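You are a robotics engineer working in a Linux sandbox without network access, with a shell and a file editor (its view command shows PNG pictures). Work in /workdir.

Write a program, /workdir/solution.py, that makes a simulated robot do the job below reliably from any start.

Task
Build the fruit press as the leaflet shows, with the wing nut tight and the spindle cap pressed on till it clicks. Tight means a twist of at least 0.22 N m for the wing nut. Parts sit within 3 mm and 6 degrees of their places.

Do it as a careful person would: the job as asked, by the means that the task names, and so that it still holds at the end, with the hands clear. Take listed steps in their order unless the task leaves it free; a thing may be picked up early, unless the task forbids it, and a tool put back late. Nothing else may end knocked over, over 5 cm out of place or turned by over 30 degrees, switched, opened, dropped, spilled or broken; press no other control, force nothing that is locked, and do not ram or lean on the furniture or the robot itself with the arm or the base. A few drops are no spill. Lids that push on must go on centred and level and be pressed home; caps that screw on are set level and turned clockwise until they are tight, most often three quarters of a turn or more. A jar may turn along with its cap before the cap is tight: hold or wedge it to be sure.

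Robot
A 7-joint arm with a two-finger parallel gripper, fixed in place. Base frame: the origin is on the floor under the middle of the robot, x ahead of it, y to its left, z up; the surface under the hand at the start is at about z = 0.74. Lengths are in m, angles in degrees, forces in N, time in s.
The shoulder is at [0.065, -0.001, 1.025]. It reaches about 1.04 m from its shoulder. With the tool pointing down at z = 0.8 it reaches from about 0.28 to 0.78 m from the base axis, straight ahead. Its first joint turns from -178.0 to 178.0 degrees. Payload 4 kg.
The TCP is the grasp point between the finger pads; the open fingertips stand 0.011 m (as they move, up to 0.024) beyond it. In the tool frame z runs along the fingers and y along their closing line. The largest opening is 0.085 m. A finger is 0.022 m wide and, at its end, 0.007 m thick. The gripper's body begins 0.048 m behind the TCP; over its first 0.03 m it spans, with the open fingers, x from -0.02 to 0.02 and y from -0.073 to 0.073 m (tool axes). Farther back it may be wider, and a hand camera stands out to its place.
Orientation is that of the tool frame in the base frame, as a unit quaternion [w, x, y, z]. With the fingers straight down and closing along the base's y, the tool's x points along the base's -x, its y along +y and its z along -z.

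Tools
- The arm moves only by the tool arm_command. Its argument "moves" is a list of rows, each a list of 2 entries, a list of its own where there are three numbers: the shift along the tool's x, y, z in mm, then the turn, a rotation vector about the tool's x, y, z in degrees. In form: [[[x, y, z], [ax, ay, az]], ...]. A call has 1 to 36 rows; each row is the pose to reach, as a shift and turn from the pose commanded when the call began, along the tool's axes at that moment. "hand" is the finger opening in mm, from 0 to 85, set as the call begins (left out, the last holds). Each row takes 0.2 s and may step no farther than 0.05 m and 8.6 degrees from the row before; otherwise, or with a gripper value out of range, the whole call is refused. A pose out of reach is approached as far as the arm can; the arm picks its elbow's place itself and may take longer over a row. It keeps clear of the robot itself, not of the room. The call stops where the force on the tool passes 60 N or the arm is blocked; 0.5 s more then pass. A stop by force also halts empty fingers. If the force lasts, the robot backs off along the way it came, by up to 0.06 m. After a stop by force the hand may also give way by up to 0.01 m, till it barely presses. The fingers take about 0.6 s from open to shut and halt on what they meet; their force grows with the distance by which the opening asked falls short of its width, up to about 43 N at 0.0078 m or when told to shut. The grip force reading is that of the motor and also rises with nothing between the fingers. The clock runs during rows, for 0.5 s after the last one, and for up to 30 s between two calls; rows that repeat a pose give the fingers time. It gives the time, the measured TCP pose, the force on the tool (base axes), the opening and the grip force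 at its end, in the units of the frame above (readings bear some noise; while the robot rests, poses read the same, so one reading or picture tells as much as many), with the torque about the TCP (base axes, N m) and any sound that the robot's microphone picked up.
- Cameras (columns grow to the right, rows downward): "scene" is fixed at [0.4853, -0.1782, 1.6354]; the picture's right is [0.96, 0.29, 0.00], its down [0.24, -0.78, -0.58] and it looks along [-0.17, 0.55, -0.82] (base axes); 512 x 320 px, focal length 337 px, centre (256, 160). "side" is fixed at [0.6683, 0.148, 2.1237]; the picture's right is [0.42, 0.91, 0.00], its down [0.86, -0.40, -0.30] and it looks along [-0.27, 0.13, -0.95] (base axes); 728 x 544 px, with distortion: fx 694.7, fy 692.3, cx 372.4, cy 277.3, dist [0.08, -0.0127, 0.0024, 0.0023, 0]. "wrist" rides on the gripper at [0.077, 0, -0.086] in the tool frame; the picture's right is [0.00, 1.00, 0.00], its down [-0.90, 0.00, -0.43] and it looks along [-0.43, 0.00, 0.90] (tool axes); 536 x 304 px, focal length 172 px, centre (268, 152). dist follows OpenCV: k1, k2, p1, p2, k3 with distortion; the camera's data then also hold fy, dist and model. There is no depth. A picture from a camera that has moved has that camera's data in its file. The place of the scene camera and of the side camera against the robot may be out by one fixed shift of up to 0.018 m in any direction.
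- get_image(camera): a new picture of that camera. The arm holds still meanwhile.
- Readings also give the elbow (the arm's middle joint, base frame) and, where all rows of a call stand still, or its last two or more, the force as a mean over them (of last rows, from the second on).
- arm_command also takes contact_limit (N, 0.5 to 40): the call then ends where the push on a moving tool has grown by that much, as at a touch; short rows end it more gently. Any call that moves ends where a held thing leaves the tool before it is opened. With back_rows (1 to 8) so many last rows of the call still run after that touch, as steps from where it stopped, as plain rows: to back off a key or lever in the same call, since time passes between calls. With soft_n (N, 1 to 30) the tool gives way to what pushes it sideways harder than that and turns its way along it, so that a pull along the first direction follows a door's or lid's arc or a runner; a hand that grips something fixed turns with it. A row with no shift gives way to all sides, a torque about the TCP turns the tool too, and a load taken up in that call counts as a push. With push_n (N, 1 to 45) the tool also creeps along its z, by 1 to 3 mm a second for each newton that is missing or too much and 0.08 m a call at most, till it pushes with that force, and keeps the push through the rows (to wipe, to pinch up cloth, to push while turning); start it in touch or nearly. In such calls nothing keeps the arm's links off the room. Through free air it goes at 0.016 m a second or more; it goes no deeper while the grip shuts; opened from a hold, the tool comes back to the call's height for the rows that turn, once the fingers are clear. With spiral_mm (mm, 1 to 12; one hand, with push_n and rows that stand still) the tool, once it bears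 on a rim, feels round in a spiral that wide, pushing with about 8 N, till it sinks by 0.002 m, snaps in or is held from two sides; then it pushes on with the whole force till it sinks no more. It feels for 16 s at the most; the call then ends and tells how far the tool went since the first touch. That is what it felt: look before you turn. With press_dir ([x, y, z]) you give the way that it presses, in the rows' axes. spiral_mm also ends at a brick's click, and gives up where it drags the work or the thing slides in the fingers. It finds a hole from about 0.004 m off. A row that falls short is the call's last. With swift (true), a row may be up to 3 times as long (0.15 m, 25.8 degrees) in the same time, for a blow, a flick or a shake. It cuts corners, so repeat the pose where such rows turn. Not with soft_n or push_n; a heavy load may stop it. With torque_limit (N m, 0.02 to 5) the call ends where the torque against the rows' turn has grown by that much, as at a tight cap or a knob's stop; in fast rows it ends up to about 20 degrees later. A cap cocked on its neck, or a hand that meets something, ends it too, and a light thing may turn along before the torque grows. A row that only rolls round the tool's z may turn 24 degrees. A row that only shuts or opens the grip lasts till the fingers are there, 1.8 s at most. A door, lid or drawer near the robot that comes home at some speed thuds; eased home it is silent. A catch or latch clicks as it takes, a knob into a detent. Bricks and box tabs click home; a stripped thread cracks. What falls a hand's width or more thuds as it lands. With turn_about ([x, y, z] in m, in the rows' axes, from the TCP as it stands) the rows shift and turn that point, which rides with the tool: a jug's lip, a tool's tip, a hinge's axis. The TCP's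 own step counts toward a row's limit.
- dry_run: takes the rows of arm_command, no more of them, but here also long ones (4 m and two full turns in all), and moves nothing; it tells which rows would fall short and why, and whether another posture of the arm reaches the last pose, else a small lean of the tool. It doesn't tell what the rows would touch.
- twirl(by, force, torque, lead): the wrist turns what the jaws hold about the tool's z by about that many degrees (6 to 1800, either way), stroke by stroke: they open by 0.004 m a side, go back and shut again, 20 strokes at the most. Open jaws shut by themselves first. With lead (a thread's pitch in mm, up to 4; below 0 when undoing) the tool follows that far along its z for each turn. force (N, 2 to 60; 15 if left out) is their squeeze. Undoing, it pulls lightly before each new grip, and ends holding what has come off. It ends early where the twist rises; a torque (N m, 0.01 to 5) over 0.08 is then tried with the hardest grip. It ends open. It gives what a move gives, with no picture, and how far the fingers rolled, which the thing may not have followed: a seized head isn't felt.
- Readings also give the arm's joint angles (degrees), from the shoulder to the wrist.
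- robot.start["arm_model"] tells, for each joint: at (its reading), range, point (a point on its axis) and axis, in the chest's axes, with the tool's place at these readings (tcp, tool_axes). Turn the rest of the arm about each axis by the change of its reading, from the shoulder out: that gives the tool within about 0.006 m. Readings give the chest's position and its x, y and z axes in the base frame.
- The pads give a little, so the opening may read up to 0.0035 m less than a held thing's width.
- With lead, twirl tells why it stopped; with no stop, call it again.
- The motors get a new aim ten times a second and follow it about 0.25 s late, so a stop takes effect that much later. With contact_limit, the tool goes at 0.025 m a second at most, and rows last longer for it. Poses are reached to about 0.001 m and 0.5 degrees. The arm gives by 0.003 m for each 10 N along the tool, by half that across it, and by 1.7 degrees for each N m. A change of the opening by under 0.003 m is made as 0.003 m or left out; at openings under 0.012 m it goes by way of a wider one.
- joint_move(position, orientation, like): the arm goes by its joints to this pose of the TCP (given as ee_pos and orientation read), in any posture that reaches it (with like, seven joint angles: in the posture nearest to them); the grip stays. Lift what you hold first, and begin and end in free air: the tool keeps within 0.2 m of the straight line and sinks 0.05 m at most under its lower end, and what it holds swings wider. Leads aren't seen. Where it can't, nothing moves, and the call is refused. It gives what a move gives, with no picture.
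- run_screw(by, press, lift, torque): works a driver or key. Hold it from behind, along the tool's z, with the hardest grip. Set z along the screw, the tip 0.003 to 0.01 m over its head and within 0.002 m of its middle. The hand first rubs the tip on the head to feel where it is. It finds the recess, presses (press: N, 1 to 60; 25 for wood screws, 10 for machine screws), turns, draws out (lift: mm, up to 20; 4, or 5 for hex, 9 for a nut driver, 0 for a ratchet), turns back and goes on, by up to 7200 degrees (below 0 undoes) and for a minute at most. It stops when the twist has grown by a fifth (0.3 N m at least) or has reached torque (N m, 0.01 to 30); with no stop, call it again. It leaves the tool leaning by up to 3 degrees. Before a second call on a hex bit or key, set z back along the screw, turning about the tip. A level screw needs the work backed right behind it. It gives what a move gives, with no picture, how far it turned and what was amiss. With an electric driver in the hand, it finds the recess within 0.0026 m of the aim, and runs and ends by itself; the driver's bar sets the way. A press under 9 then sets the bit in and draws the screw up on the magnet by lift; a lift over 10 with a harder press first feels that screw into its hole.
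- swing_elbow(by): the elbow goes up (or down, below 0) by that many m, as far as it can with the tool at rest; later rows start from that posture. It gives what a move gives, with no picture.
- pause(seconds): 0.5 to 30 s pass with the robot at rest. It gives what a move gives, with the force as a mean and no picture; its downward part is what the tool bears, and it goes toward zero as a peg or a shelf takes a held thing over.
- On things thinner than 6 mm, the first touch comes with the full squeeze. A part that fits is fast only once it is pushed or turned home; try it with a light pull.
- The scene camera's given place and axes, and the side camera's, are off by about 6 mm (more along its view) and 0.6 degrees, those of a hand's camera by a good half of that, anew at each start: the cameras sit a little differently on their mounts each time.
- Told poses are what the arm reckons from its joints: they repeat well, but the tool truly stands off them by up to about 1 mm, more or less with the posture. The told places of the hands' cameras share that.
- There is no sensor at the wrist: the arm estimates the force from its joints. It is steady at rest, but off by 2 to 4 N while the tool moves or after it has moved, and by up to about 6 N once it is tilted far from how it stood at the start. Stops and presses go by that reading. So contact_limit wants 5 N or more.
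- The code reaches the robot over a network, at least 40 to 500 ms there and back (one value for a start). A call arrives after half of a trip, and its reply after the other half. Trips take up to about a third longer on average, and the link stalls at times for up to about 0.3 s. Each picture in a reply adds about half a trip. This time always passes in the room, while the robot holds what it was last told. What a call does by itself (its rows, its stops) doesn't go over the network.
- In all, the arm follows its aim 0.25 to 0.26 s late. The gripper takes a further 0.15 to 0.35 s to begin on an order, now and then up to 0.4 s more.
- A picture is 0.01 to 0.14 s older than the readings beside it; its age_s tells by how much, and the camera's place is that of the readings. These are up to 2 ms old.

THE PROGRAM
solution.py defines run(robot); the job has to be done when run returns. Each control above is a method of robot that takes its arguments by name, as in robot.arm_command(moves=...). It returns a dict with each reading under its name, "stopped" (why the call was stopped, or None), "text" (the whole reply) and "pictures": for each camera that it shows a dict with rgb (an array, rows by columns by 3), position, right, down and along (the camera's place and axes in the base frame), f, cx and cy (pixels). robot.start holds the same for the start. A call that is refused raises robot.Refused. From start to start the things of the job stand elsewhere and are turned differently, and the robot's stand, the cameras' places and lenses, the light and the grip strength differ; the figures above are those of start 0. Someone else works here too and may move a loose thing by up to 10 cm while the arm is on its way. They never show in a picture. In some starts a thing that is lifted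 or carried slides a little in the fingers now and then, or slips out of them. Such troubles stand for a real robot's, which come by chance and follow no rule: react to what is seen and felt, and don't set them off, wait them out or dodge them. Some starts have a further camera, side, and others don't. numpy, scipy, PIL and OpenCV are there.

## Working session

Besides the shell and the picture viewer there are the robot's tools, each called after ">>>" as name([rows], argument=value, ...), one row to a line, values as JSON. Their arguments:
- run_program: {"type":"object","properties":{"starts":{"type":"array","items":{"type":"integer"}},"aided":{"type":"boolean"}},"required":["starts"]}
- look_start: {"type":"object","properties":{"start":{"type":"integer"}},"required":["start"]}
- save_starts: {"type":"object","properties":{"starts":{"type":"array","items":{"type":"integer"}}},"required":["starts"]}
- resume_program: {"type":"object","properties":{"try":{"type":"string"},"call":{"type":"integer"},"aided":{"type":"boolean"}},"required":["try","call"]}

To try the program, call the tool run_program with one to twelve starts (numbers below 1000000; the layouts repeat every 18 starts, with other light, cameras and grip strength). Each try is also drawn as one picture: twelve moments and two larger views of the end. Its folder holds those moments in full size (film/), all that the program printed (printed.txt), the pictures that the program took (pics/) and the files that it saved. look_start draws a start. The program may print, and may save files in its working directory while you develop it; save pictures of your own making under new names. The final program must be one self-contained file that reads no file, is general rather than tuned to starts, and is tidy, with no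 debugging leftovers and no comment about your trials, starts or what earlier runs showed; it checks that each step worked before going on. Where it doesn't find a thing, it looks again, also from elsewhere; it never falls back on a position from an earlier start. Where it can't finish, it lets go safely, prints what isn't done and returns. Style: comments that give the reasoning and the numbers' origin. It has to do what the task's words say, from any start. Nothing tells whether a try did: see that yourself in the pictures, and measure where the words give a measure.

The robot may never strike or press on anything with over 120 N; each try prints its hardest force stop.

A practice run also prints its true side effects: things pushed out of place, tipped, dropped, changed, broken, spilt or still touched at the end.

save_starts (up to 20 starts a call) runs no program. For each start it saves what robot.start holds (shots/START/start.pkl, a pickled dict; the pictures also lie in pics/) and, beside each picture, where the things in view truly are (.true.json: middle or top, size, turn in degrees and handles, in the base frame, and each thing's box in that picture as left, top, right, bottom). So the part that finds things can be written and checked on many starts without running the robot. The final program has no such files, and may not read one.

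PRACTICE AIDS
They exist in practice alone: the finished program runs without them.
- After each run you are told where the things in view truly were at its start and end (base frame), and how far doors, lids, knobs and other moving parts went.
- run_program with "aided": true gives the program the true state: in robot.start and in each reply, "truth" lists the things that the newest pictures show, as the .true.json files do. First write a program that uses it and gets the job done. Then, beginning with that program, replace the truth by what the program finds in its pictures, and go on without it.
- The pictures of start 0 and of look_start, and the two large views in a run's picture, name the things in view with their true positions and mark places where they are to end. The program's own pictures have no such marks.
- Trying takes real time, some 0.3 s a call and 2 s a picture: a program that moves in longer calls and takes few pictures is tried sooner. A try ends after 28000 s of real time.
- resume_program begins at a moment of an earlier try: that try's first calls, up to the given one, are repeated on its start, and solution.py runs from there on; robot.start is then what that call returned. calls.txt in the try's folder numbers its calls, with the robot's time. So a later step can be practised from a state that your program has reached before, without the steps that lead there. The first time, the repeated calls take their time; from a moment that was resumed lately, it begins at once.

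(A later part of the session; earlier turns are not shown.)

```bash
cd /workdir; ls; wc -l src/*; cat mk.sh; cat src/p1*; cat src/p2*
```

```text
dev
mk.sh
pics
runs
shots
solution.py
src
start0
v
  263 src/p1_geometry.py
  114 src/p2_shapes.py
  488 src/p3_vision.py
  161 src/p4_arm.py
  333 src/p5_bench.py
  257 src/p6_plan.py
  268 src/p7_job.py
 1884 total
#!/bin/bash
# mk.sh [extra files...]: builds solution.py from the sources
cd /workdir; cat src/p[0-9]*.py "$@" > solution.py; python3 -c "import ast;ast.parse(open('solution.py').read())" && wc -l solution.py
"""Builds the fruit press as its leaflet shows.

Order of the leaflet: drain disc, six staves on the side away from the spout, the other six,
hoop, pressing plate, block (across the spout's direction), thrust collar, wing nut, cap.

Everything is found with the wrist camera.  A sweep over the bench finds the parts by colour and
shape; just before each grip and each insertion a close picture is matched to the parts' edges.
Grips and paths are chosen against a model of the hand, the arm's reach and all things seen.

Lengths are in m and angles in degrees.  Poses are 4 x 4 matrices in the base frame.
"""
import copy
import functools
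from typing import NamedTuple

import cv2
import numpy as np
from numpy.linalg import inv, norm
from scipy.ndimage import distance_transform_edt
from scipy.optimize import linear_sum_assignment
from scipy.spatial import KDTree
from scipy.spatial.transform import Rotation

X, Y, Z = np.eye(3)


# ---------------------------------------------------------------------------------------- poses

def shift(x=0.0, y=0.0, z=0.0):
    T = np.eye(4)
    T[:3, 3] = x, y, z
    return T


def spin(axis, angle=1.0):
    T = np.eye(4)
    T[:3, :3] = cv2.Rodrigues(np.radians(angle) * np.asarray(axis, float))[0]
    return T


def about(point, T):
    """The motion T, made about a point instead of the origin."""
    return shift(*point) @ T @ shift(*-np.asarray(point))


def nudge(x):
    """A small motion from three shifts and a rotation vector."""
    return shift(*x[:3]) @ spin(x[3:6])


def nudges(x):
    """The same for many rows of six at once."""
    T = np.tile(np.eye(4), (len(x), 1, 1))
    T[:, :3, :3], T[:, :3, 3] = Rotation.from_rotvec(x[:, 3:], degrees=True).as_matrix(), x[:, :3]
    return T


def raised(T, rise):
    return shift(z=rise) @ T


def carry(T, points):
    return np.asarray(points) @ T[:3, :3].T + T[:3, 3]


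def turn_between(A, B):
    """Rotation vector from pose A to pose B, in A's axes."""
    return Rotation.from_matrix(A[:3, :3].T @ B[:3, :3]).as_rotvec(degrees=True)


def apart(A, B):
    return norm(A[:3, 3] - B[:3, 3])


def wrap(angle, period=360):
    return (angle + period / 2) % period - period / 2


def bearing(v):
    return np.degrees(np.arctan2(v[1], v[0]))


def toward(angle):
    return np.array([np.cos(np.radians(angle)), np.sin(np.radians(angle)), 0.0])


def tilt_of(T):
    return np.degrees(np.arccos(np.clip(T[2, 2], -1, 1)))


def tipping(a, b):
    """The shortest rotation vector that takes the unit vector a to b."""
    axis = np.cross(a, b)
    return axis / max(norm(axis), 1e-12) * np.degrees(np.arctan2(norm(axis), a @ b))


def first(items):
    return items[0]


def steps(low, high, step):
    """Middles of equal pieces, none longer than step, from low to high."""
    n = max(1, int(np.ceil((high - low) / step)))
    return low + (np.arange(n) + 0.5) * (high - low) / n


def ticks(low, high, step):
    """Evenly spaced values from low to high, both included, no more than step apart."""
    return np.linspace(low, high, max(1, int(np.ceil(abs(high - low) / step - 1e-9))) + 1)


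def grid(*axes):
    return np.stack(np.meshgrid(*axes, indexing="ij"), -1).reshape(-1, len(axes))


def circle(radius, z, step):
    a = steps(0, 2 * np.pi, min(0.5, step / max(radius, 1e-6)))
    return np.c_[radius * np.cos(a), radius * np.sin(a), np.full(len(a), z)]


# --------------------------------------------------------------------------------------- solids
# Things are lists of boxes and tubes.  The same solids give the edges to match in a picture,
# tell what hides what, and keep the hand off things.

class Solid:
    SKIN = 0.0003    # a solid must not hide its own edges, so rays meet it this much inside
    hollow = False   # a pocket or bore: only its mouth is seen, and it is in nothing's way

    def moved(self, T):
        other = copy.copy(self)
        other.set(T @ self.at)
        return other

    def set(self, at):
        self.at, self.back = at, inv(at)
        extent = abs(at[:3, :3]) @ self.corner
        self.low, self.high = at[:3, 3] - extent, at[:3, 3] + extent

    def distance(self, points):
        q = self.outside(carry(self.back, points))
        return norm(np.maximum(q, 0), axis=-1) + np.minimum(q.max(-1), 0)

    def meets(self, eye, rays):
        """The multiple of each ray from the eye at which it enters the solid; inf if it misses."""
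        rays = rays @ self.at[:3, :3]
        return self.entry(carry(self.back, eye), np.where(abs(rays) < 1e-9, 1e-9, rays))

    def edges(self, eye, step):
        points, along = self.local_edges(carry(self.back, eye), step)
        return carry(self.at, points), along @ self.at[:3, :3].T

    def surface(self, step):
        return carry(self.at, self.local_surface(step))


class Box(Solid):
    def __init__(self, size, at, colour=None, hollow=False):
        self.half = self.corner = np.array(size) / 2
        self.colour, self.hollow, self.bound = colour, hollow, norm(self.half)
        self.set(at)

    def outside(self, p):
        return abs(p) - self.half

    def entry(self, eye, rays):
        half = self.half - self.SKIN
        a, b = (-half - eye) / rays, (half - eye) / rays
        enter = np.maximum(np.minimum(a, b).max(1), 0)
        return np.where(enter < np.maximum(a, b).min(1), enter, np.inf)

    def local_edges(self, eye, step):
        points, along = [], []
        for k, half in enumerate(self.half):
            axes = [[-h, h] for h in self.half]
            axes[k] = steps(-half + 0.0015, half - 0.0015, step)   # corners are blurred
            points.append(grid(*axes))
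            along.append(np.tile(np.eye(3)[k], (len(points[-1]), 1)))
        points, along = np.vstack(points), np.vstack(along)
        keep = (points[:, 2] == self.half[2]) | (not self.hollow)
        return points[keep], along[keep]

    def local_surface(self, step):
        p = grid(*[ticks(-h, h, step) for h in self.half])
        return p[(abs(p) > self.half - 1e-9).any(1)]


class Tube(Solid):
    """A cylinder along z, with or without a bore."""

    def __init__(self, radius, low, high, colour=None, bore=0.0, hollow=False, at=shift()):
        self.radius, self.bore, self.half = radius, bore, (high - low) / 2
        self.colour, self.hollow, self.bound = colour, hollow, np.hypot(radius, self.half)
        self.corner = np.array([radius, radius, self.half])
        self.set(at @ shift(z=(low + high) / 2))

    def outside(self, p):
        r = np.hypot(p[..., 0], p[..., 1])
        side = np.maximum(r - self.radius, self.bore - r) if self.bore else r - self.radius
        return np.stack([side, abs(p[..., 2]) - self.half], -1)

    def entry(self, eye, rays):
        def within(radius):
            a = (rays[:, :2] ** 2).sum(1)
            middle = -(rays[:, :2] @ eye[:2]) / a
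            half = np.sqrt(np.maximum(middle ** 2 - (eye[:2] @ eye[:2] - radius ** 2) / a, 0))
            return middle - half, middle + half

        ends = (np.array([[-1], [1]]) * (self.half - self.SKIN) - eye[2]) / rays[:, 2]
        enter, leave = within(self.radius - self.SKIN)
        enter = np.maximum(np.maximum(enter, ends.min(0)), 0)
        open_from, open_to = within(self.bore + self.SKIN if self.bore else 0)
        enter = np.where((enter > open_from) & (enter < open_to), open_to, enter)
        return np.where(enter < np.minimum(leave, ends.max(0)), enter, np.inf)

    def local_edges(self, eye, step):
        rims = [(self.radius, self.half)]
        if not self.hollow:
            rims += [(self.radius, -self.half)] + [(self.bore, s * self.half) for s in (1, -1) if self.bore]
        points = np.vstack([circle(r, z, step) for r, z in rims])
        along = np.cross(Z, points)
        along /= norm(along, axis=1)[:, None]
        if not self.hollow and norm(eye[:2]) > self.radius and self.half > 0.003:
            # the two lines where the side turns away from the eye
            opening = np.degrees(np.arccos(self.radius / norm(eye[:2])))
            heights = steps(-self.half + 0.0015, self.half - 0.0015, step)[:, None] * Z
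            for side in (1, -1):
                points = np.vstack([points, self.radius * toward(bearing(eye) + side * opening) + heights])
                along = np.vstack([along, np.tile(Z, (len(heights), 1))])
        return points, along

    def local_surface(self, step):
        rings = [(r, z) for r in ticks(self.bore, self.radius, step) for z in (-self.half, self.half)]
        rings += [(self.radius, z) for z in ticks(-self.half, self.half, step)[1:-1]]
        return np.vstack([circle(r, z, step) for r, z in rings])


def placed(shape, T):
    return [solid.moved(T) for solid in shape]


def painted(shape):
    """The solids by whose colour a thing is known: the first, and those like it."""
    return [solid for solid in shape if solid.colour == shape[0].colour]


def in_sight(solids, eye, rays):
    """The solids that may be met by a bundle of rays: those near the cone that holds it."""
    rays = rays / norm(rays, axis=1)[:, None]
    axis = rays.sum(0) / norm(rays.sum(0))
    cone = np.arccos((rays @ axis).min().clip(-1, 1))
    ways = np.array([s.at[:3, 3] - eye for s in solids]).reshape(-1, 3)
    far = norm(ways, axis=1)
    off = far * np.sin((np.arccos((ways @ axis / far).clip(-1, 1)) - cone).clip(0, np.pi / 2))
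    return [s for s, miss in zip(solids, off) if miss < s.bound and not s.hollow]


def hidden(points, eye, solids):
    out = np.zeros(len(points), bool)
    for solid in in_sight(solids, eye, points - eye) if len(points) else ():
        out |= solid.meets(eye, points - eye) < 1
    return out


# ------------------------------------------------------------------------------ the press's kit
# Sizes were measured in close pictures and by touch.  Each thing's origin is the middle of its
# underside, with z up when it stands as it does in the press.

BENCH = 0.74
SLOT_CIRCLE, SLOT_MOUTH, SLOT_FLOOR = 0.058, 0.056, 0.042
SPINDLE_TOP = 0.215
STAVE = np.array([0.010, 0.022, 0.095])   # x is its thickness, which is radial in the press
RACK_PITCH, RACK_FLOOR, RACK_TOP = 0.044, 0.006, 0.022

# Places of the staves in the stand's frame, whose -y is the spout.  The leaflet begins with
# the first six.
SLOTS = [spin(Z, 30 * k) @ shift(SLOT_CIRCLE, 0, SLOT_FLOOR) for k in range(12)]
POCKETS = [shift((k - 2.5) * RACK_PITCH, 0, RACK_FLOOR) for k in range(6)]


def socket(seat, depth=SLOT_MOUTH - SLOT_FLOOR):
    """The hole for a stave, with 0.5 mm of play all round."""
    return Box((0.011, 0.023, depth), seat @ shift(z=depth / 2), hollow=True)


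def mouth(radius, at):
    """Where a bore opens, toward at's z."""
    return Tube(radius, -0.005, 0, hollow=True, at=at)


SHAPES = {
    "stand": [Tube(0.092, 0.030, 0.060, "red", bore=0.0885),
              Tube(0.0885, 0.030, 0.040, "red"),
              Tube(0.070, 0.040, SLOT_MOUTH, "red", bore=0.048),
              Box((0.024, 0.028, 0.012), shift(0, -0.106, 0.044), "red"),
              Tube(0.005, 0.040, SPINDLE_TOP)] + [socket(s) for s in SLOTS],
    "leaflet": [Box((0.330, 0.416, 0.004), shift(z=0.147) @ spin(Y, -60))],
    "rack": [Box((0.264, 0.053, RACK_TOP), shift(z=RACK_TOP / 2), "pale")] + [socket(p, RACK_TOP - RACK_FLOOR) for p in POCKETS],
    "stave": [Box(STAVE - chamfer, shift(z=STAVE[2] / 2), "wood") for chamfer in ((0, 0, 0.003), (0.003, 0.003, 0))],
    "disc": [Tube(0.045, 0, 0.003, "pale"), Tube(0.012, 0.003, 0.024, "pale", bore=0.0065)],
    "hoop": [Tube(0.0688, 0, 0.016, "red", bore=0.065), Tube(0.0683, 0.013, 0.0165, "red", bore=0.0537)],
    "plate": [Tube(0.012, 0.015, 0.085, "black", bore=0.0065), Tube(0.050, 0, 0.015, "wood")],
    "block": [Box((0.080, 0.032, 0.020), shift(z=0.010), "wood"), mouth(0.0065, shift(z=0.020)), mouth(0.0065, spin(X, 180))],
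    "collar": [Tube(0.016, 0, 0.010, "brass", bore=0.0065)],
    "nut": [Tube(0.012, 0, 0.016, "black", bore=0.0063)]
    + [Box((0.021, 0.007, 0.015), spin(Z, a) @ shift(0.020, 0, 0.014) @ spin(Y, -58), "black") for a in (0, 180)],
    "cap": [Tube(0.0105, 0, 0.0155, "yellow"), Tube(0.006, 0.019, 0.020, "yellow"), mouth(0.0055, spin(X, 180))],
}


@functools.cache
def skin_of(name, step=0.002):
    """Points all over a thing."""
    return np.vstack([s.surface(step) for s in SHAPES[name] if not s.hollow])


def middle_of(name):
    return (skin_of(name).min(0) + skin_of(name).max(0)) / 2


def lying(name, turn):
    """The pose of a thing turned like that, on a surface, with its middle over the origin."""
    x, y, _ = carry(turn, middle_of(name))
    return shift(-x, -y, -carry(turn, skin_of(name))[:, 2].min()) @ turn


# The ways in which each part rests squarely on the bench.
UPRIGHT, ON_SIDE, ON_FACE, UPSIDE_DOWN = shift(), spin(X, 90), spin(Y, 90), spin(X, 180)
LIES = {name: [lying(name, turn) for turn in turns] for name, turns in {
    "stave": (ON_FACE, ON_SIDE), "disc": (UPRIGHT, UPSIDE_DOWN), "hoop": (UPRIGHT, UPSIDE_DOWN), "plate": (UPRIGHT,),
    "block": (UPRIGHT, ON_SIDE), "collar": (UPRIGHT, ON_SIDE), "nut": (UPRIGHT, ON_SIDE, UPSIDE_DOWN),
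    "cap": (UPRIGHT, ON_SIDE, UPSIDE_DOWN)}.items()}


# ------------------------------------------------------------------------------------- the hand

CAMERA = np.array([0.077, 0, -0.086])   # in the tool frame


def fingertip(gap):
    """How far the tips stand beyond the TCP.  The fingers swing on links 57 mm long, which
    gives the stated 11 mm when open and 24 mm when shut."""
    return np.sqrt(0.0571 ** 2 - (gap / 2 - 0.0055) ** 2) - 0.0328


def hand_shape(gap):
    """The gripper, its camera and the wrist in the tool frame, as seen in the fixed cameras."""
    def box(x, y, z):
        return Box([b - a for a, b in (x, y, z)], shift(*[(a + b) / 2 for a, b in (x, y, z)]))

    def link(a, b, width):
        run = np.subtract(b, a)
        at = shift(0, *np.add(a, b) / 2) @ spin(X, np.degrees(np.arctan2(run[1], run[0])))
        return Box((width, norm(run) + 0.008, 0.012), at)

    y, tip = gap / 2, fingertip(gap)
    swing = np.radians(40.4) - np.arcsin((y - 0.0055) / 0.0571)
    knee = 0.0306 + 0.0317 * np.cos(swing - 0.12), -0.0838 + 0.0317 * np.sin(swing - 0.12)
    finger = [box((-0.011, 0.011), (y, y + 0.007), (tip - 0.0375, tip)),
              box((-0.0065, 0.0065), (y + 0.007, y + 0.013), (tip - 0.0375, tip - 0.006)),
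              link((y + 0.0072, tip - 0.0445), (y + 0.0251, tip - 0.051), 0.027),
              link((0.0127, -0.0773), (y + 0.0072, tip - 0.0445), 0.039),
              link((y + 0.0251, tip - 0.051), knee, 0.027),
              link((0.0306, -0.0838), knee, 0.027)]
    body = [box((-0.02, 0.02), (-0.02, 0.02), (-0.078, -0.048)),
            box((-0.03, 0.03), (-0.0375, 0.0375), (-0.096, -0.078)),
            Tube(0.0375, -0.140, -0.096), Tube(0.047, -0.355, -0.140),
            box((-0.054, -0.033), (-0.017, 0.017), (-0.125, -0.085)),
            box((0.0375, 0.079), (-0.045, 0.045), (-0.178, -0.128)),
            box((0.0675, 0.0975), (-0.022, 0.022), (-0.128, -0.083))]
    return finger + placed(finger, spin(Z, 180)) + body


def hand_in_view(gap):
    """What of the hand its own camera sees: the fingers and the palm."""
    return hand_shape(gap)[:14]
```

```bash
cd /workdir; cat src/p3*
```

```text
# --------------------------------------------------------------------------------------- vision

def ramp(v, zero, one):
    return np.clip((v - zero) / (one - zero), 0, 1)


def colour_maps(rgb, patch):
    """How much each pixel looks like each material, from 0 to 1.

    Light and colour cast vary, so colours are log ratios against the bench's wood.  The limits
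    lie midway between what the materials and the bench show.  patch is a piece of the bench,
    in px, that is much larger than a stave.
    """
    log = np.log(cv2.GaussianBlur(rgb.astype(np.float32), (0, 0), 0.6) + 8)
    tones = np.stack([log[..., 0] - log[..., 1], log[..., 1] - log[..., 2], log[..., 1]], -1)
    orange = (abs(tones - (0.29, 0.6, 5.0)) < (0.17, 0.3, 0.8)).all(-1)
    bench = np.median(tones[orange], 0) if orange.sum() > 3000 else (0.29, 0.45, 5.0)
    red, yellow, light = np.moveaxis(tones - bench, -1, 0)
    maps = {
        "red": ramp(red - yellow, 0.5, 0.75) * ramp(red, -0.05, 0.1) * ramp(light, -2.6, -2.2),
        "black": np.maximum(ramp(light, -0.5, -0.9) * ramp(red + yellow, 0.15, -0.15), ramp(light, -1.4, -1.8) * ramp(red, 0.5, 0.35)),
        "wood": ramp(red, 0.08, 0.2) * ramp(red, 0.8, 0.6) * ramp(yellow, -0.28, -0.15) * ramp(light, -0.05, -0.35),
        "pale": ramp(red + yellow, -0.22, -0.38) * ramp(red, -0.08, -0.16) * ramp(light, -0.8, -0.5),
        "yellow": ramp(yellow - 2 * red, 0.25, 0.5) * ramp(yellow, -0.05, 0.15),
        "bench": ramp(np.hypot(red, 0.7 * yellow), 0.24, 0.14) * ramp(light, -1.0, -0.6),
    }
    # Oak that faces the light is only 0.055 ruddier than the bench round it.  Shadows and grain
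    # change this mix of the three tones least, by about 0.01.
    timber = ramp(red, -0.16, -0.1) * ramp(yellow - 0.2 * red, -0.28, -0.18) * ramp(red - yellow, 0.6, 0.45) * ramp(light, -2.6, -2.2)
    ruddy, usual = cv2.GaussianBlur(red - 0.32 * yellow + 0.15 * light, (0, 0), 0.7), 0
    for limit in (0.08, 0.03, 0.03):
        weight = timber * (ruddy - usual < limit)
        usual = cv2.blur(ruddy * weight, (patch, patch)) / (cv2.blur(weight, (patch, patch)) + 0.05)
    maps["wood"] = np.maximum(maps["wood"], timber * ramp(ruddy - usual, 0.015, 0.04))
    maps["brass"] = np.maximum(maps["yellow"], ramp(red, -0.12, -0.2) * ramp(light, 0.15, 0.35))   # it may gleam
    return {name: m.astype(np.float32) for name, m in maps.items()}


def sample(image, uv, method=cv2.INTER_LINEAR):
    """The image's values at any array of pixel positions; 0 outside it."""
    flat = uv.reshape(-1, 2).astype(np.float32)
    rows = np.pad(flat, ((0, -len(flat) % 1024), (0, 0))).reshape(-1, 1024, 2)
    values = cv2.remap(image, rows, None, method)
    return values.reshape(-1, *image.shape[2:])[:len(flat)].reshape(uv.shape[:-1] + image.shape[2:])


class View:
    """One picture of the wrist camera, with where the camera and the hand were."""

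    def __init__(self, picture, tool, gap, mount):
        self.rgb, self.tool, self.gap = np.asarray(picture["rgb"]), tool, gap
        self.told = shift(*picture["position"])
        axes = np.array([picture[k] for k in ("right", "down", "along")], float).T
        self.told[:3, :3] = Rotation.from_matrix(axes).as_matrix()
        self.focal = np.array([picture["f"], picture.get("fy", picture["f"])])
        self.centre = np.array([picture["cx"], picture["cy"]]) - 0.5   # told from the pixel's corner
        self.linear = ((self.rgb / 255.0) ** 2.2).astype(np.float32)   # edges blur evenly in linear light
        self.colours, self.kept = colour_maps(self.rgb, int(0.12 * picture["f"] / (self.told[2, 3] - BENCH))), {}
        self.hand = placed(hand_in_view(gap), tool)
        self.remount(mount)
        self.clear = cv2.erode(self.free_of(self.hand), np.ones((9, 9)), borderValue=0)

    def remount(self, mount):
        """mount: how the camera really sits against where it is told to be."""
        self.pose = self.told @ nudge(mount)
        self.eye = self.pose[:3, 3]

    def project(self, points):
        q = (points - self.eye) @ self.pose[:3, :3]
        return self.focal * q[..., :2] / np.maximum(q[..., 2:], 1e-3) + self.centre

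    def rays(self, uv):
        return np.c_[(uv - self.centre) / self.focal, np.ones(len(uv))] @ self.pose[:3, :3].T

    def free_of(self, solids):
        """1 for the pixels outside the solids' outlines, 0 for those inside."""
        free = np.ones(self.rgb.shape[:2], np.float32)
        for solid in solids:
            corners = solid.surface(0.05)
            corners = corners[(corners - self.eye) @ self.pose[:3, 2] > 0.01]
            if len(corners):
                cv2.fillConvexPoly(free, cv2.convexHull(self.project(corners).round().astype(np.int32)), 0)
        return free

    def expect(self, solids, colour):
        """What the known solids leave to be explained.  Per pixel: how far along the camera's axis
        the first of them is (10 m for none), likeness to the colour, and whether that tells anything."""
        size = self.rgb.shape[1::-1]
        depth, telling = np.full(size[::-1], 10, np.float32), np.ones(size[::-1], np.float32)
        for solid in solids:
            uv = self.project(grid(*zip(solid.low, solid.high)))
            (left, top), (right, bottom) = (np.clip(a, 0, size).astype(int) for a in (uv.min(0), uv.max(0) + 1))
            box = np.s_[top:bottom, left:right]
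            meets = solid.meets(self.eye, self.rays(grid(np.arange(left, right), np.arange(top, bottom)))).reshape(right - left, bottom - top).T
            telling[box][meets < depth[box]] = solid.colour not in (colour, None)   # steel and print show any colour
            depth[box] = np.minimum(depth[box], meets)
        seen = self.colours[colour]
        if colour == "wood":   # before something known, oak need not differ from the bench
            seen = np.maximum(seen, self.colours["bench"] * (cv2.dilate(depth, np.ones((5, 5))) < 10))
        return depth, seen, cv2.erode(telling, np.ones((3, 3)))

    def probe_map(self, colour, known=()):
        """Per pixel: likeness to the colour, likeness to the bench, and being neither the hand
        nor one of the known solids."""
        free = self.clear * self.free_of(known)
        return np.dstack([self.colours[colour] * free, self.colours["bench"] * free, free])

    def slopes(self):
        """Per pixel, the products xx, xy and yy of the colours' relative slopes."""
        if "slopes" not in self.kept:
            log = np.log(cv2.GaussianBlur(self.linear, (0, 0), 0.8) + 0.01)
            dy, dx = np.gradient(log, axis=(0, 1))
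            self.kept["slopes"] = np.dstack([(a * b).mean(2) for a, b in ((dx, dx), (dx, dy), (dy, dy))])
        return self.kept["slopes"]

    def edges(self, solids, around):
        """Points on the solids' edges that this picture shows, and the edges' directions."""
        step = max(0.002, 2.5 * norm(solids[0].at[:3, 3] - self.eye) / self.focal[0])   # some 2.5 px
        points, along = (np.vstack(a) for a in zip(*[s.edges(self.eye, step) for s in solids]))
        uv = self.project(points)
        keep = ((uv > 6) & (uv < np.array(self.rgb.shape[1::-1]) - 7)).all(1)
        keep &= norm(self.project(points + 0.001 * along) - uv, axis=1) > 0.1   # not seen end-on
        keep[keep] = ~hidden(points[keep], self.eye, solids + around + self.hand)
        return points[keep], along[keep]

    def across(self, points, along):
        uv = self.project(points)
        run = self.project(points + 1e-4 * along) - uv
        return uv, run[:, ::-1] * (-1, 1) / norm(run, axis=1)[:, None]

    def contrast(self, uv, normal, offsets):
        """Relative change of colour over 1.5 px along the normals, at offsets 0.5 px apart."""
        line = np.arange(offsets[0] - 0.75, offsets[-1] + 1, 0.5)[:, None] * normal[:, None] + uv[:, None]
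        side = normal[:, None, ::-1] * (-0.6, 0.6)
        profile = sum(sample(self.linear, line + s * side, cv2.INTER_CUBIC) for s in (-1, 1)) / 2
        return norm(profile[:, 3:] - profile[:, :-3], axis=2), norm(profile, axis=2)

    def snap(self, points, along, span):
        """For each edge point, the clearest edge of the picture within span px across it."""
        uv, normal = self.across(points, along)
        offsets = np.arange(-span - 0.5, span + 0.75, 0.5)
        change, level = self.contrast(uv, normal, offsets)
        before, here, after = change[:, :-2], change[:, 1:-1], change[:, 2:]
        strength = here / (np.maximum(level[:, 1:-4], level[:, 4:-1]) + 0.01) * (here >= before) * (here > after)
        best = (strength * np.exp(-0.5 * (offsets[1:-1] / span) ** 2)).argmax(1)
        a, b, c, strength = (m[np.arange(len(uv)), best] for m in (before, here, after, strength))
        offset = offsets[1:-1][best] + np.clip(0.25 * (a - c) / np.minimum(a - 2 * b + c, -1e-9), -0.5, 0.5)
        # wood grain and noise stay under a contrast of 0.1
        return uv + offset[:, None] * normal, normal, ramp(strength, 0.06, 0.25)


def solve(misses, x, spread, scale, worth):
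    """A few steps of robust least squares.  misses(x) gives px errors and their weights; spread
    is how far each unknown is believed to lie from 0, and scale the error that counts as large.
    Points of one edge err alike, so all together count as no more than worth separate ones."""
    for _ in range(3):
        error, weight = misses(x)
        slope = np.stack([(misses(x + 0.01 * d)[0] - error) / 0.01 for d in np.diag(spread) if d.any()], 1)
        weight = weight / (1 + (error / scale) ** 2) * min(1, worth / len(error)) / 0.5 ** 2   # a point is good to 0.5 px
        free = spread > 0
        normal = slope.T @ (slope * weight[:, None]) + np.eye(free.sum())
        x = x.copy()
        x[free] -= spread[free] * np.linalg.solve(normal, slope.T @ (weight * error) + x[free] / spread[free])
    error, weight = misses(x)
    return x, np.mean((weight > 0.3) & (abs(error) < 0.7))


def fit(views, shape, T, spread, around=(), pivot=None, spans=(3, 2, 1.5)):
    """Moves a thing from the pose T till its edges lie on the pictures' edges.

    spread tells how far it may be off along and about the axes of the frame pivot.
    Gives the pose and the share of its visible edges that were matched.
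    """
    pivot = shift(*T[:3, 3]) if pivot is None else pivot
    local, spread, x, share = inv(pivot) @ T, np.array(spread, float), np.zeros(6), 0.0
    for span in spans:
        now = pivot @ nudge(x) @ local
        matches = []
        for view in views:
            points, along = view.edges(placed(shape, now), list(around))
            if len(points) > 5:
                matches.append((view, carry(inv(now), points), *view.snap(points, along, span)))
        if not matches:
            return T, 0.0

        def misses(x):
            pose = pivot @ nudge(x) @ local
            error = [((v.project(carry(pose, p)) - uv) * n).sum(1) for v, p, uv, n, _ in matches]
            return np.concatenate(error), np.concatenate([m[4] for m in matches])

        x, share = solve(misses, x, spread, span / 4, 40 * len(matches))
    return pivot @ nudge(x) @ local, share


def align(views, shape, T, tries, around=()):
    """Of the poses in tries, all near T, the one that lays the most edge points on edges.
    It brings a thing close enough for fit()."""
    score = np.zeros(len(tries))
    for view in views:
        points, along = view.edges(placed(shape, T), list(around))
        if len(points) > 5:
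            points, along = (a[::1 + len(a) // 150] for a in (points, along))
            normal = view.across(points, along)[1]
            tried = carry(inv(T), points) @ tries[:, :3, :3].transpose(0, 2, 1) + tries[:, None, :3, 3]
            slopes = sample(view.slopes(), view.project(tried))
            energy = (slopes * np.c_[normal[:, 0] ** 2, 2 * normal.prod(1), normal[:, 1] ** 2]).sum(-1)
            strength = np.sqrt(np.maximum(energy, 0))
            score += (strength / (strength + 0.12)).sum(1)
    return tries[score.argmax()] if score.any() else T


def variants(T, pivot, *axes):
    """T, moved along and about the axes of the frame pivot by all mixes of the six lists of values."""
    return pivot @ nudges(grid(*map(np.atleast_1d, axes))) @ inv(pivot) @ T


def nearby(T, reach, turn=0.0, middle=None):
    """Poses round T: level shifts up to reach, with turns up to turn about the vertical through middle."""
    shifts = np.linspace(-reach, reach, 13)
    return variants(T, shift(*(T[:3, 3] if middle is None else middle)), shifts, shifts, 0, 0, 0, np.linspace(-turn, turn, 13 if turn else 1))


def refit(views, shape, T, tries, spread, around=(), pivot=None):
    """Fits a thing from T, or from one of the poses in tries if that matches clearly better."""
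    stayed, moved = (fit(views, shape, P, spread, around, pivot) for P in (T, align(views, shape, T, tries, around)))
    return moved if moved[1] > stayed[1] + 0.08 else stayed


STAND_MARKS = [socket(s) for s in SLOTS] + [Tube(r, 0.04, SLOT_MOUTH, hollow=True) for r in (0.048, 0.070)]
SPINDLE_END = Tube(0.005, 0.19, SPINDLE_TOP)


def calibrate(views, T):
    """Finds how the camera sits on its mount, and the stand's pose, from views all round it."""
    stand = SHAPES["stand"]
    # At first every view places the stand for itself, as they disagree by the mount's error.
    poses = [align([v], STAND_MARKS, T, nearby(T, 0.010, 6), placed(stand, T)) for v in views]
    poses = [fit([v], STAND_MARKS, P, (0.004,) * 3 + (0, 0, 4), placed(stand, P))[0] for v, P in zip(views, poses)]
    # The mount is stated to be off by some 3 mm and 0.35 degrees.
    spread, x = np.array([0.003] * 3 + [0.4] * 3 + [0.01, 0.01, 0.0003, 0.05, 0.05, 5]), np.zeros(12)
    for stage, (span, scale) in enumerate(((2, 5), (2, 1), (3, 1), (3, 0.7), (2, 0.5), (1.5, 0.4))):
        # The spindle's end is much nearer than the slots, which tells a shift from a turn.
        marks, matches = STAND_MARKS + [SPINDLE_END] * (stage > 1), []
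        for view, pose in zip(views, poses):
            points, along = view.edges(placed(marks, pose), placed(stand, pose))
            if len(points) > 5:
                matches.append((view, carry(inv(pose), points), *view.snap(points, along, span)))

        def misses(x):
            error = []
            for view, points, uv, normal, _ in matches:
                view.remount(x[:6])
                error.append(((view.project(carry(T @ nudge(x[6:]), points)) - uv) * normal).sum(1))
            return np.concatenate(error), np.concatenate([m[4] for m in matches])

        x, share = solve(misses, x, spread, scale, np.inf)
        poses = [T @ nudge(x[6:])] * len(views)
    return x[:6], poses[0], share


def is_round(shape, T):
    return all(isinstance(s, Tube) for s in painted(shape)) and tilt_of(T) % 179 < 1


def spot(views, shape, places, known, turns=None):
    """The eight likeliest poses of an upright thing among places on the bench, by its colour alone."""
    solids = painted(shape)
    colour, size = solids[0].colour, max(s.bound + norm(s.at[:2, 3]) for s in solids)
    step = max(0.003, size / 14)
    inside = np.vstack([s.surface(step) for s in solids])
    inside = inside[~hidden(inside, 10 * Z, solids)]
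    level = np.median(inside[:, 2])
    beside = grid(*[ticks(-size - 0.02, size + 0.02, step)] * 2, [level])
    away = KDTree(np.vstack([s.surface(0.002) for s in solids])[:, :2]).query(beside[:, :2])[0]
    beside = beside[(away > 0.005) & (away < 0.007 + step)]
    inside, beside = (p[np.random.default_rng(0).permutation(len(p))[:60]] for p in (inside, beside))
    maps = [view.probe_map(colour, known) for view in views]

    def score(places, angle, n):
        total, weights = np.zeros(len(places)), np.zeros(len(places))
        for view, probes in zip(views, maps):
            on, off = (sample(probes, view.project(carry(spin(Z, angle), p[:n]) + places[:, None])).mean(1)
                       for p in (inside, beside))
            sight = view.eye - places
            weight = ramp(on[:, 2], 0.5, 0.9) * (sight[:, 2] / norm(sight, axis=1)) ** 4   # steep views hide least
            on, off = on / (on[:, 2:] + 1e-6), off / (off[:, 2:] + 1e-6)
            total += weight * (on[:, 0] * (0.6 + 0.4 * off[:, 1]) - 0.7 * off[:, 0])
            weights += weight
        return total / (weights + 0.03)

    if turns is None and not is_round(shape, UPRIGHT):
        turns = steps(0, 180, np.degrees(0.007 / size))
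        middles = [sample(cv2.blur(m[..., 0], (5, 5)), v.project(places + level * Z)) for v, m in zip(views, maps)]
        places = places[np.max(middles, 0) > 0.15]
    turns = np.array([0.0] if turns is None else turns)
    if not len(places):
        return []
    # A few probes at every place first, then all of them where those look promising.
    rough = np.max([score(places, a, 12) for a in turns[::3]], 0)
    places = places[np.argsort(-rough)[:1000]]
    scores = np.array([score(places, a, 60) for a in turns])
    angles, scores, found = turns[scores.argmax(0)], scores.max(0), []
    while len(found) < 8 and scores.max() > 0.1:
        best = scores.argmax()
        found.append(shift(*places[best]) @ spin(Z, angles[best]))
        scores[norm(places - places[best], axis=1) < 0.01 + 0.6 * norm(inside[:, :2], axis=1).max()] = 0
    return found


def likeness(views, shape, T, around=()):
    """How well a thing's outline holds its colour in and leaves it out beside, up to 1."""
    solids = placed(shape, T)
    coloured = painted(solids)
    skin, tally = np.vstack([s.surface(0.01) for s in coloured]), np.zeros((2, 3))
    before = list(around) + [s for s in solids if s.at[2, 3] > skin[:, 2].max()]
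    for view in views:
        uv = view.project(skin)
        low, high = np.maximum(uv.min(0) - 8, 0), np.minimum(uv.max(0) + 8, view.rgb.shape[1::-1])
        if (high - low < 10).any():
            continue
        axes = [np.arange(a, b, 1 + (high - low).max() // 90) for a, b in zip(low, high)]
        uv, size = grid(*axes), [len(a) for a in axes]
        rays, depths = view.rays(uv), norm(skin - view.eye, axis=1)
        rays /= norm(rays, axis=1)[:, None]
        mask = hidden(view.eye + rays * (depths.max() + 0.001), view.eye, coloured).reshape(size).astype(np.uint8)
        inside = cv2.erode(mask, np.ones((2, 2))).ravel() > 0
        beside = (cv2.dilate(mask, np.ones((9, 9))) > cv2.dilate(mask, np.ones((3, 3)))).ravel()
        values = sample(view.probe_map(shape[0].colour), uv)
        # Pixels tell nothing where something else is in front, or where the colour is to be seen anyway.
        others = in_sight(before, view.eye, rays)
        meets = np.array([np.full(len(uv), 10)] + [s.meets(view.eye, rays) for s in others])
        alike = np.uint8([0] + [s.colour in (shape[0].colour, None) for s in others])
        if shape[0].colour == "wood":
            backed = cv2.erode((meets.min(0) < 10).astype(np.uint8).reshape(size), np.ones((5, 5))).ravel()
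            values[:, 0] = np.maximum(values[:, 0], values[:, 1] * backed)
        anyway = cv2.dilate(alike[meets.argmin(0)].reshape(size), np.ones((3, 3))).ravel()
        values[(meets.min(0) < depths.mean()) | (anyway > 0)] = 0
        tally += values[inside].sum(0), values[beside].sum(0)
    (on, _, seen), (off, bench, near) = tally
    return on / (seen + 10) * (0.7 + 0.3 * bench / (near + 10)) - off / (near + 10)


def settle(views, shape, T, around=(), reach=0.006):
    """Refines the rough pose of a thing on the bench.  Gives the pose and a score: the mean of
    how well its edges and its colours match."""
    size, middle = max(s.bound + norm(s.at[:2, 3]) for s in shape), (T @ shape[0].at)[:3, 3]
    turn = 0 if is_round(shape, T) else min(15, np.degrees(4 * reach / size))
    T = align(views, shape, T, nearby(T, reach, turn, middle), around)
    T, share = fit(views, shape, T, (0.004, 0.004, 0, 0, 0, 4 * bool(turn)), around, shift(*middle))
    return T, (share + likeness(views, shape, T, around)) / 2


def find_spout(views, T, around=()):
    """The stand's slots repeat every 30 degrees; its spout tells which way round it is."""
    tray, spout = SHAPES["stand"][:3], SHAPES["stand"][3:4]
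    return max((T @ spin(Z, 30 * k) for k in range(12)), key=lambda P: likeness(views, spout, P, placed(tray, P) + list(around)))


def find_leaflet(views, places, turns):
    """The leaflet is too big to be seen whole.  Gives the pose in which the most of its outline
    is white just inside and not white just outside."""
    face = SHAPES["leaflet"][0]
    rim = grid(ticks(-1, 0.2, 0.15), ticks(-1, 1, 0.15), [0])
    rim = rim[(abs(rim) > 0.99).any(1)]
    inner, outer = (carry(face.at, rim * (face.half + margin)) for margin in (-0.01, 0.01))
    scores = np.zeros((len(turns), len(places)))
    for view in views:
        probes = view.probe_map("pale")
        for row, angle in zip(scores, turns):
            on, off = (sample(probes, view.project(carry(spin(Z, angle), p) + places[:, None])) for p in (inner, outer))
            row += ((on[..., 0] - off[..., 0]) * on[..., 2] * off[..., 2]).sum(1)
    turn, place = np.unravel_index(scores.argmax(), scores.shape)
    return shift(*places[place]) @ spin(Z, turns[turn])


class Evidence:
    """Where in space the pictures show a part's colour that no known thing accounts for.
    It finds a part however it has fallen."""

    def __init__(self, views, name, known, near, reach):
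        self.views, self.name, self.shape, self.known = views, name, SHAPES[name], known
        self.rng, self.cell = np.random.default_rng(0), max(0.002, reach / 60)
        self.low, high = (near[0] - reach, near[1] - reach, BENCH - 0.006), (near[0] + reach, near[1] + reach, BENCH + 0.245)
        axes = [np.arange(a, b, self.cell) for a, b in zip(self.low, high)]
        self.cells = grid(*axes).reshape(*map(len, axes), 3)
        self.colour = self.vote(self.shape[0].colour)
        self.taken = self.cells[..., 2] < BENCH - 0.001
        for solid in known:
            box = tuple(slice(*np.searchsorted(a, (b, c))) for a, b, c in zip(axes, solid.low, solid.high))
            self.taken[box] |= solid.distance(self.cells[box]) < -0.001
        self.room = distance_transform_edt(~self.taken) * self.cell
        # Probes in the part's frame: in its coloured solids, 6 mm outside them, and on its skin.
        space = self.rng.uniform(skin_of(name).min(0) - 0.01, skin_of(name).max(0) + 0.01, (20000, 3))
        away = np.min([s.distance(space) for s in painted(self.shape)], 0)
        self.inside, self.beside = space[away < -0.001][:50], space[abs(away - 0.006) < 0.002][:50]
        self.skin, self.middle = self.rng.choice(skin_of(name), 50), self.inside.mean(0)
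        self.levers = np.radians(np.sqrt(self.inside.var(0) @ (1 - np.eye(3))))   # m per degree about each axis

    def vote(self, colour):
        """Per cell: 1 if all pictures show the colour there, 0 if none can tell, -1 if they show another."""
        votes, witnesses, square = 0.0, 1, np.ones((3, 3))
        for view in self.views:
            depth, coloured, telling = view.expect(self.known, colour)
            coloured = ramp(coloured, 0.1, 0.6)
            vote = coloured * cv2.erode(telling, square) - 1.5 * (1 - cv2.dilate(coloured, square))
            maps = sample(np.dstack([vote, cv2.erode(depth, square) * view.clear]), view.project(self.cells), cv2.INTER_NEAREST)
            seen = (self.cells - view.eye) @ view.pose[:3, 2] < maps[..., 1]
            votes, witnesses = votes + maps[..., 0] * seen, witnesses + seen
        return np.clip(1.25 * votes / witnesses, -1, 1)

    def at(self, values, poses, probes):
        """Per pose, the values at the probes."""
        index = np.rint((probes @ poses[:, :3, :3].transpose(0, 2, 1) + poses[:, None, :3, 3] - self.low) / self.cell)
        return values.ravel()[np.ravel_multi_index(np.moveaxis(index.astype(int), -1, 0), values.shape, mode="clip")]

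    def promise(self, poses):
        """Good poses fill the coloured space, have no more of it all round, and rest on
        something without reaching into it."""
        return (self.at(self.colour, poses, self.inside).mean(1) - 0.7 * self.at(self.colour, poses, self.beside).clip(0).mean(1)
                - 2 * self.at(self.taken, poses, 0.8 * self.skin + 0.2 * self.middle).mean(1)
                - ramp(self.at(self.room, poses, self.skin).min(1), 0.005, 0.025))

    def jiggled(self, poses, step, lie=None):
        """Each of the poses, moved at random by about step.  With lie, they turn about the vertical only."""
        moves = self.rng.normal(0, step, (len(poses), 6)) / np.r_[1, 1, 1, self.levers]
        if lie is not None:
            moves[:, 3:] = np.outer(moves[:, 3:] @ lie[2, :3], lie[2, :3])
        return poses @ shift(*self.middle) @ nudges(moves) @ shift(*-self.middle)

    def rough_poses(self, count, lie=None):
        """Random poses on the coloured cells, improved step by step.  Gives the best that differ."""
        seeds, n = self.cells[(self.colour > 0.3) & ~self.taken & (self.room < 0.06)], 40000
        if not len(seeds):
            return []
        poses = np.tile(np.eye(4), (n, 1, 1))
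        poses[:, :3, :3] = (Rotation.random(n, self.rng).as_matrix() if lie is None else
                            Rotation.from_rotvec(np.outer(self.rng.uniform(-np.pi, np.pi, n), Z)).as_matrix() @ lie[:3, :3])
        poses[:, :3, 3] = self.rng.choice(seeds, n) - (poses[:, :3, :3] @ self.rng.choice(self.inside, n)[..., None])[..., 0]
        poses = poses[np.argsort(-self.promise(poses))[:400 if lie is None else 150]]
        for step in np.geomspace(9 * self.levers.max() + 0.001, 0.0005, 14):
            tried = np.array([poses] + [self.jiggled(poses, step, lie) for _ in range(19)])
            scores = self.promise(tried.reshape(-1, 4, 4)).reshape(20, -1)
            poses, scores = tried[scores.argmax(0), np.arange(len(poses))], scores.max(0)
        found, outline = [], KDTree(skin_of(self.name))
        for T in poses[np.argsort(-scores)[:(scores > 0).sum()]]:
            if len(found) < count and all(outline.query(carry(inv(P) @ T, self.skin))[0].max() > 0.004 for P in found):
                found.append(T)
        return found

    def judge(self, T, share, seated=False):
        """The score of a fitted pose.  It takes edges and colour alike to score well."""
        score = np.sqrt(share * max(0, likeness(self.views, self.shape, T, self.known)))
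        score *= ramp(self.at(self.colour, T[None], self.inside).mean(), -0.2, 0.4)
        if seated:
            return score + 0.22   # a seat holds a part in just this pose, which makes it likelier
        # Known things may have been shoved a few mm by the fall.
        points = carry(T, skin_of(self.name, 0.004))
        room = min([points[:, 2].min() - BENCH] + [s.distance(points).min() + 0.003 for s in self.known
                                                   if (s.low < points.max(0) + 0.01).all() and (s.high > points.min(0) - 0.01).all()])
        return score - 0.3 * ramp(-room, 0.001, 0.008) - 0.3 * ramp(room, 0.006, 0.015)

    def fit_freely(self, T):
        T, share = fit(self.views, self.shape, T, (0.003,) * 3 + (8,) * 3, self.known, shift(*carry(T, self.middle)), (3, 3, 2, 1.5))
        return self.judge(T, share), T

    def fit_level(self, T):
        """Fits a part that lies level.  Lying squarely is likelier than any other one pose."""
        height, middle = carry(T, skin_of(self.name))[:, 2].min() - BENCH, carry(T, self.middle)
        on_bench, shifts = height < 0.007, ticks(-0.004, 0.004, 0.001)
        T = raised(T, -height * on_bench)
        tries = variants(T, shift(*middle), shifts, shifts, 0 if on_bench else 1.5 * shifts, 0, 0, ticks(-8, 8, 2))
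        spread = (0.003, 0.003, 0, 0, 0, 8) if on_bench else (0.003, 0.003, 0.003, 1, 1, 8)
        T, share = fit(self.views, self.shape, align(self.views, self.shape, T, tries, self.known), spread, self.known, shift(*middle))
        return self.judge(T, share) + 0.04, T

    def poses(self, hunches=()):
        """Scores and poses, best first."""
        found = [self.fit_freely(T) for T in self.rough_poses(12) + list(hunches)]
        for _ in range(3 * bool(found)):   # an edge is easily taken for its neighbour, so the best fit is shaken
            found += [self.fit_freely(T) for T in self.jiggled(np.array([max(found, key=first)[1]] * 8), 0.002)]
        places = self.cells[::2, ::2, 0].reshape(-1, 3) * (1, 1, 0) + BENCH * Z if self.cell < 0.003 else self.cells[..., 0, :].reshape(-1, 3) * (1, 1, 0) + BENCH * Z
        for lie in LIES[self.name]:
            poses = self.rough_poses(4, lie) + [T @ lie for T in spot(self.views, placed(self.shape, lie), places, self.known)[:4]]
            found += [self.fit_level(T) for T in poses]
        return sorted(found, key=first, reverse=True)
```

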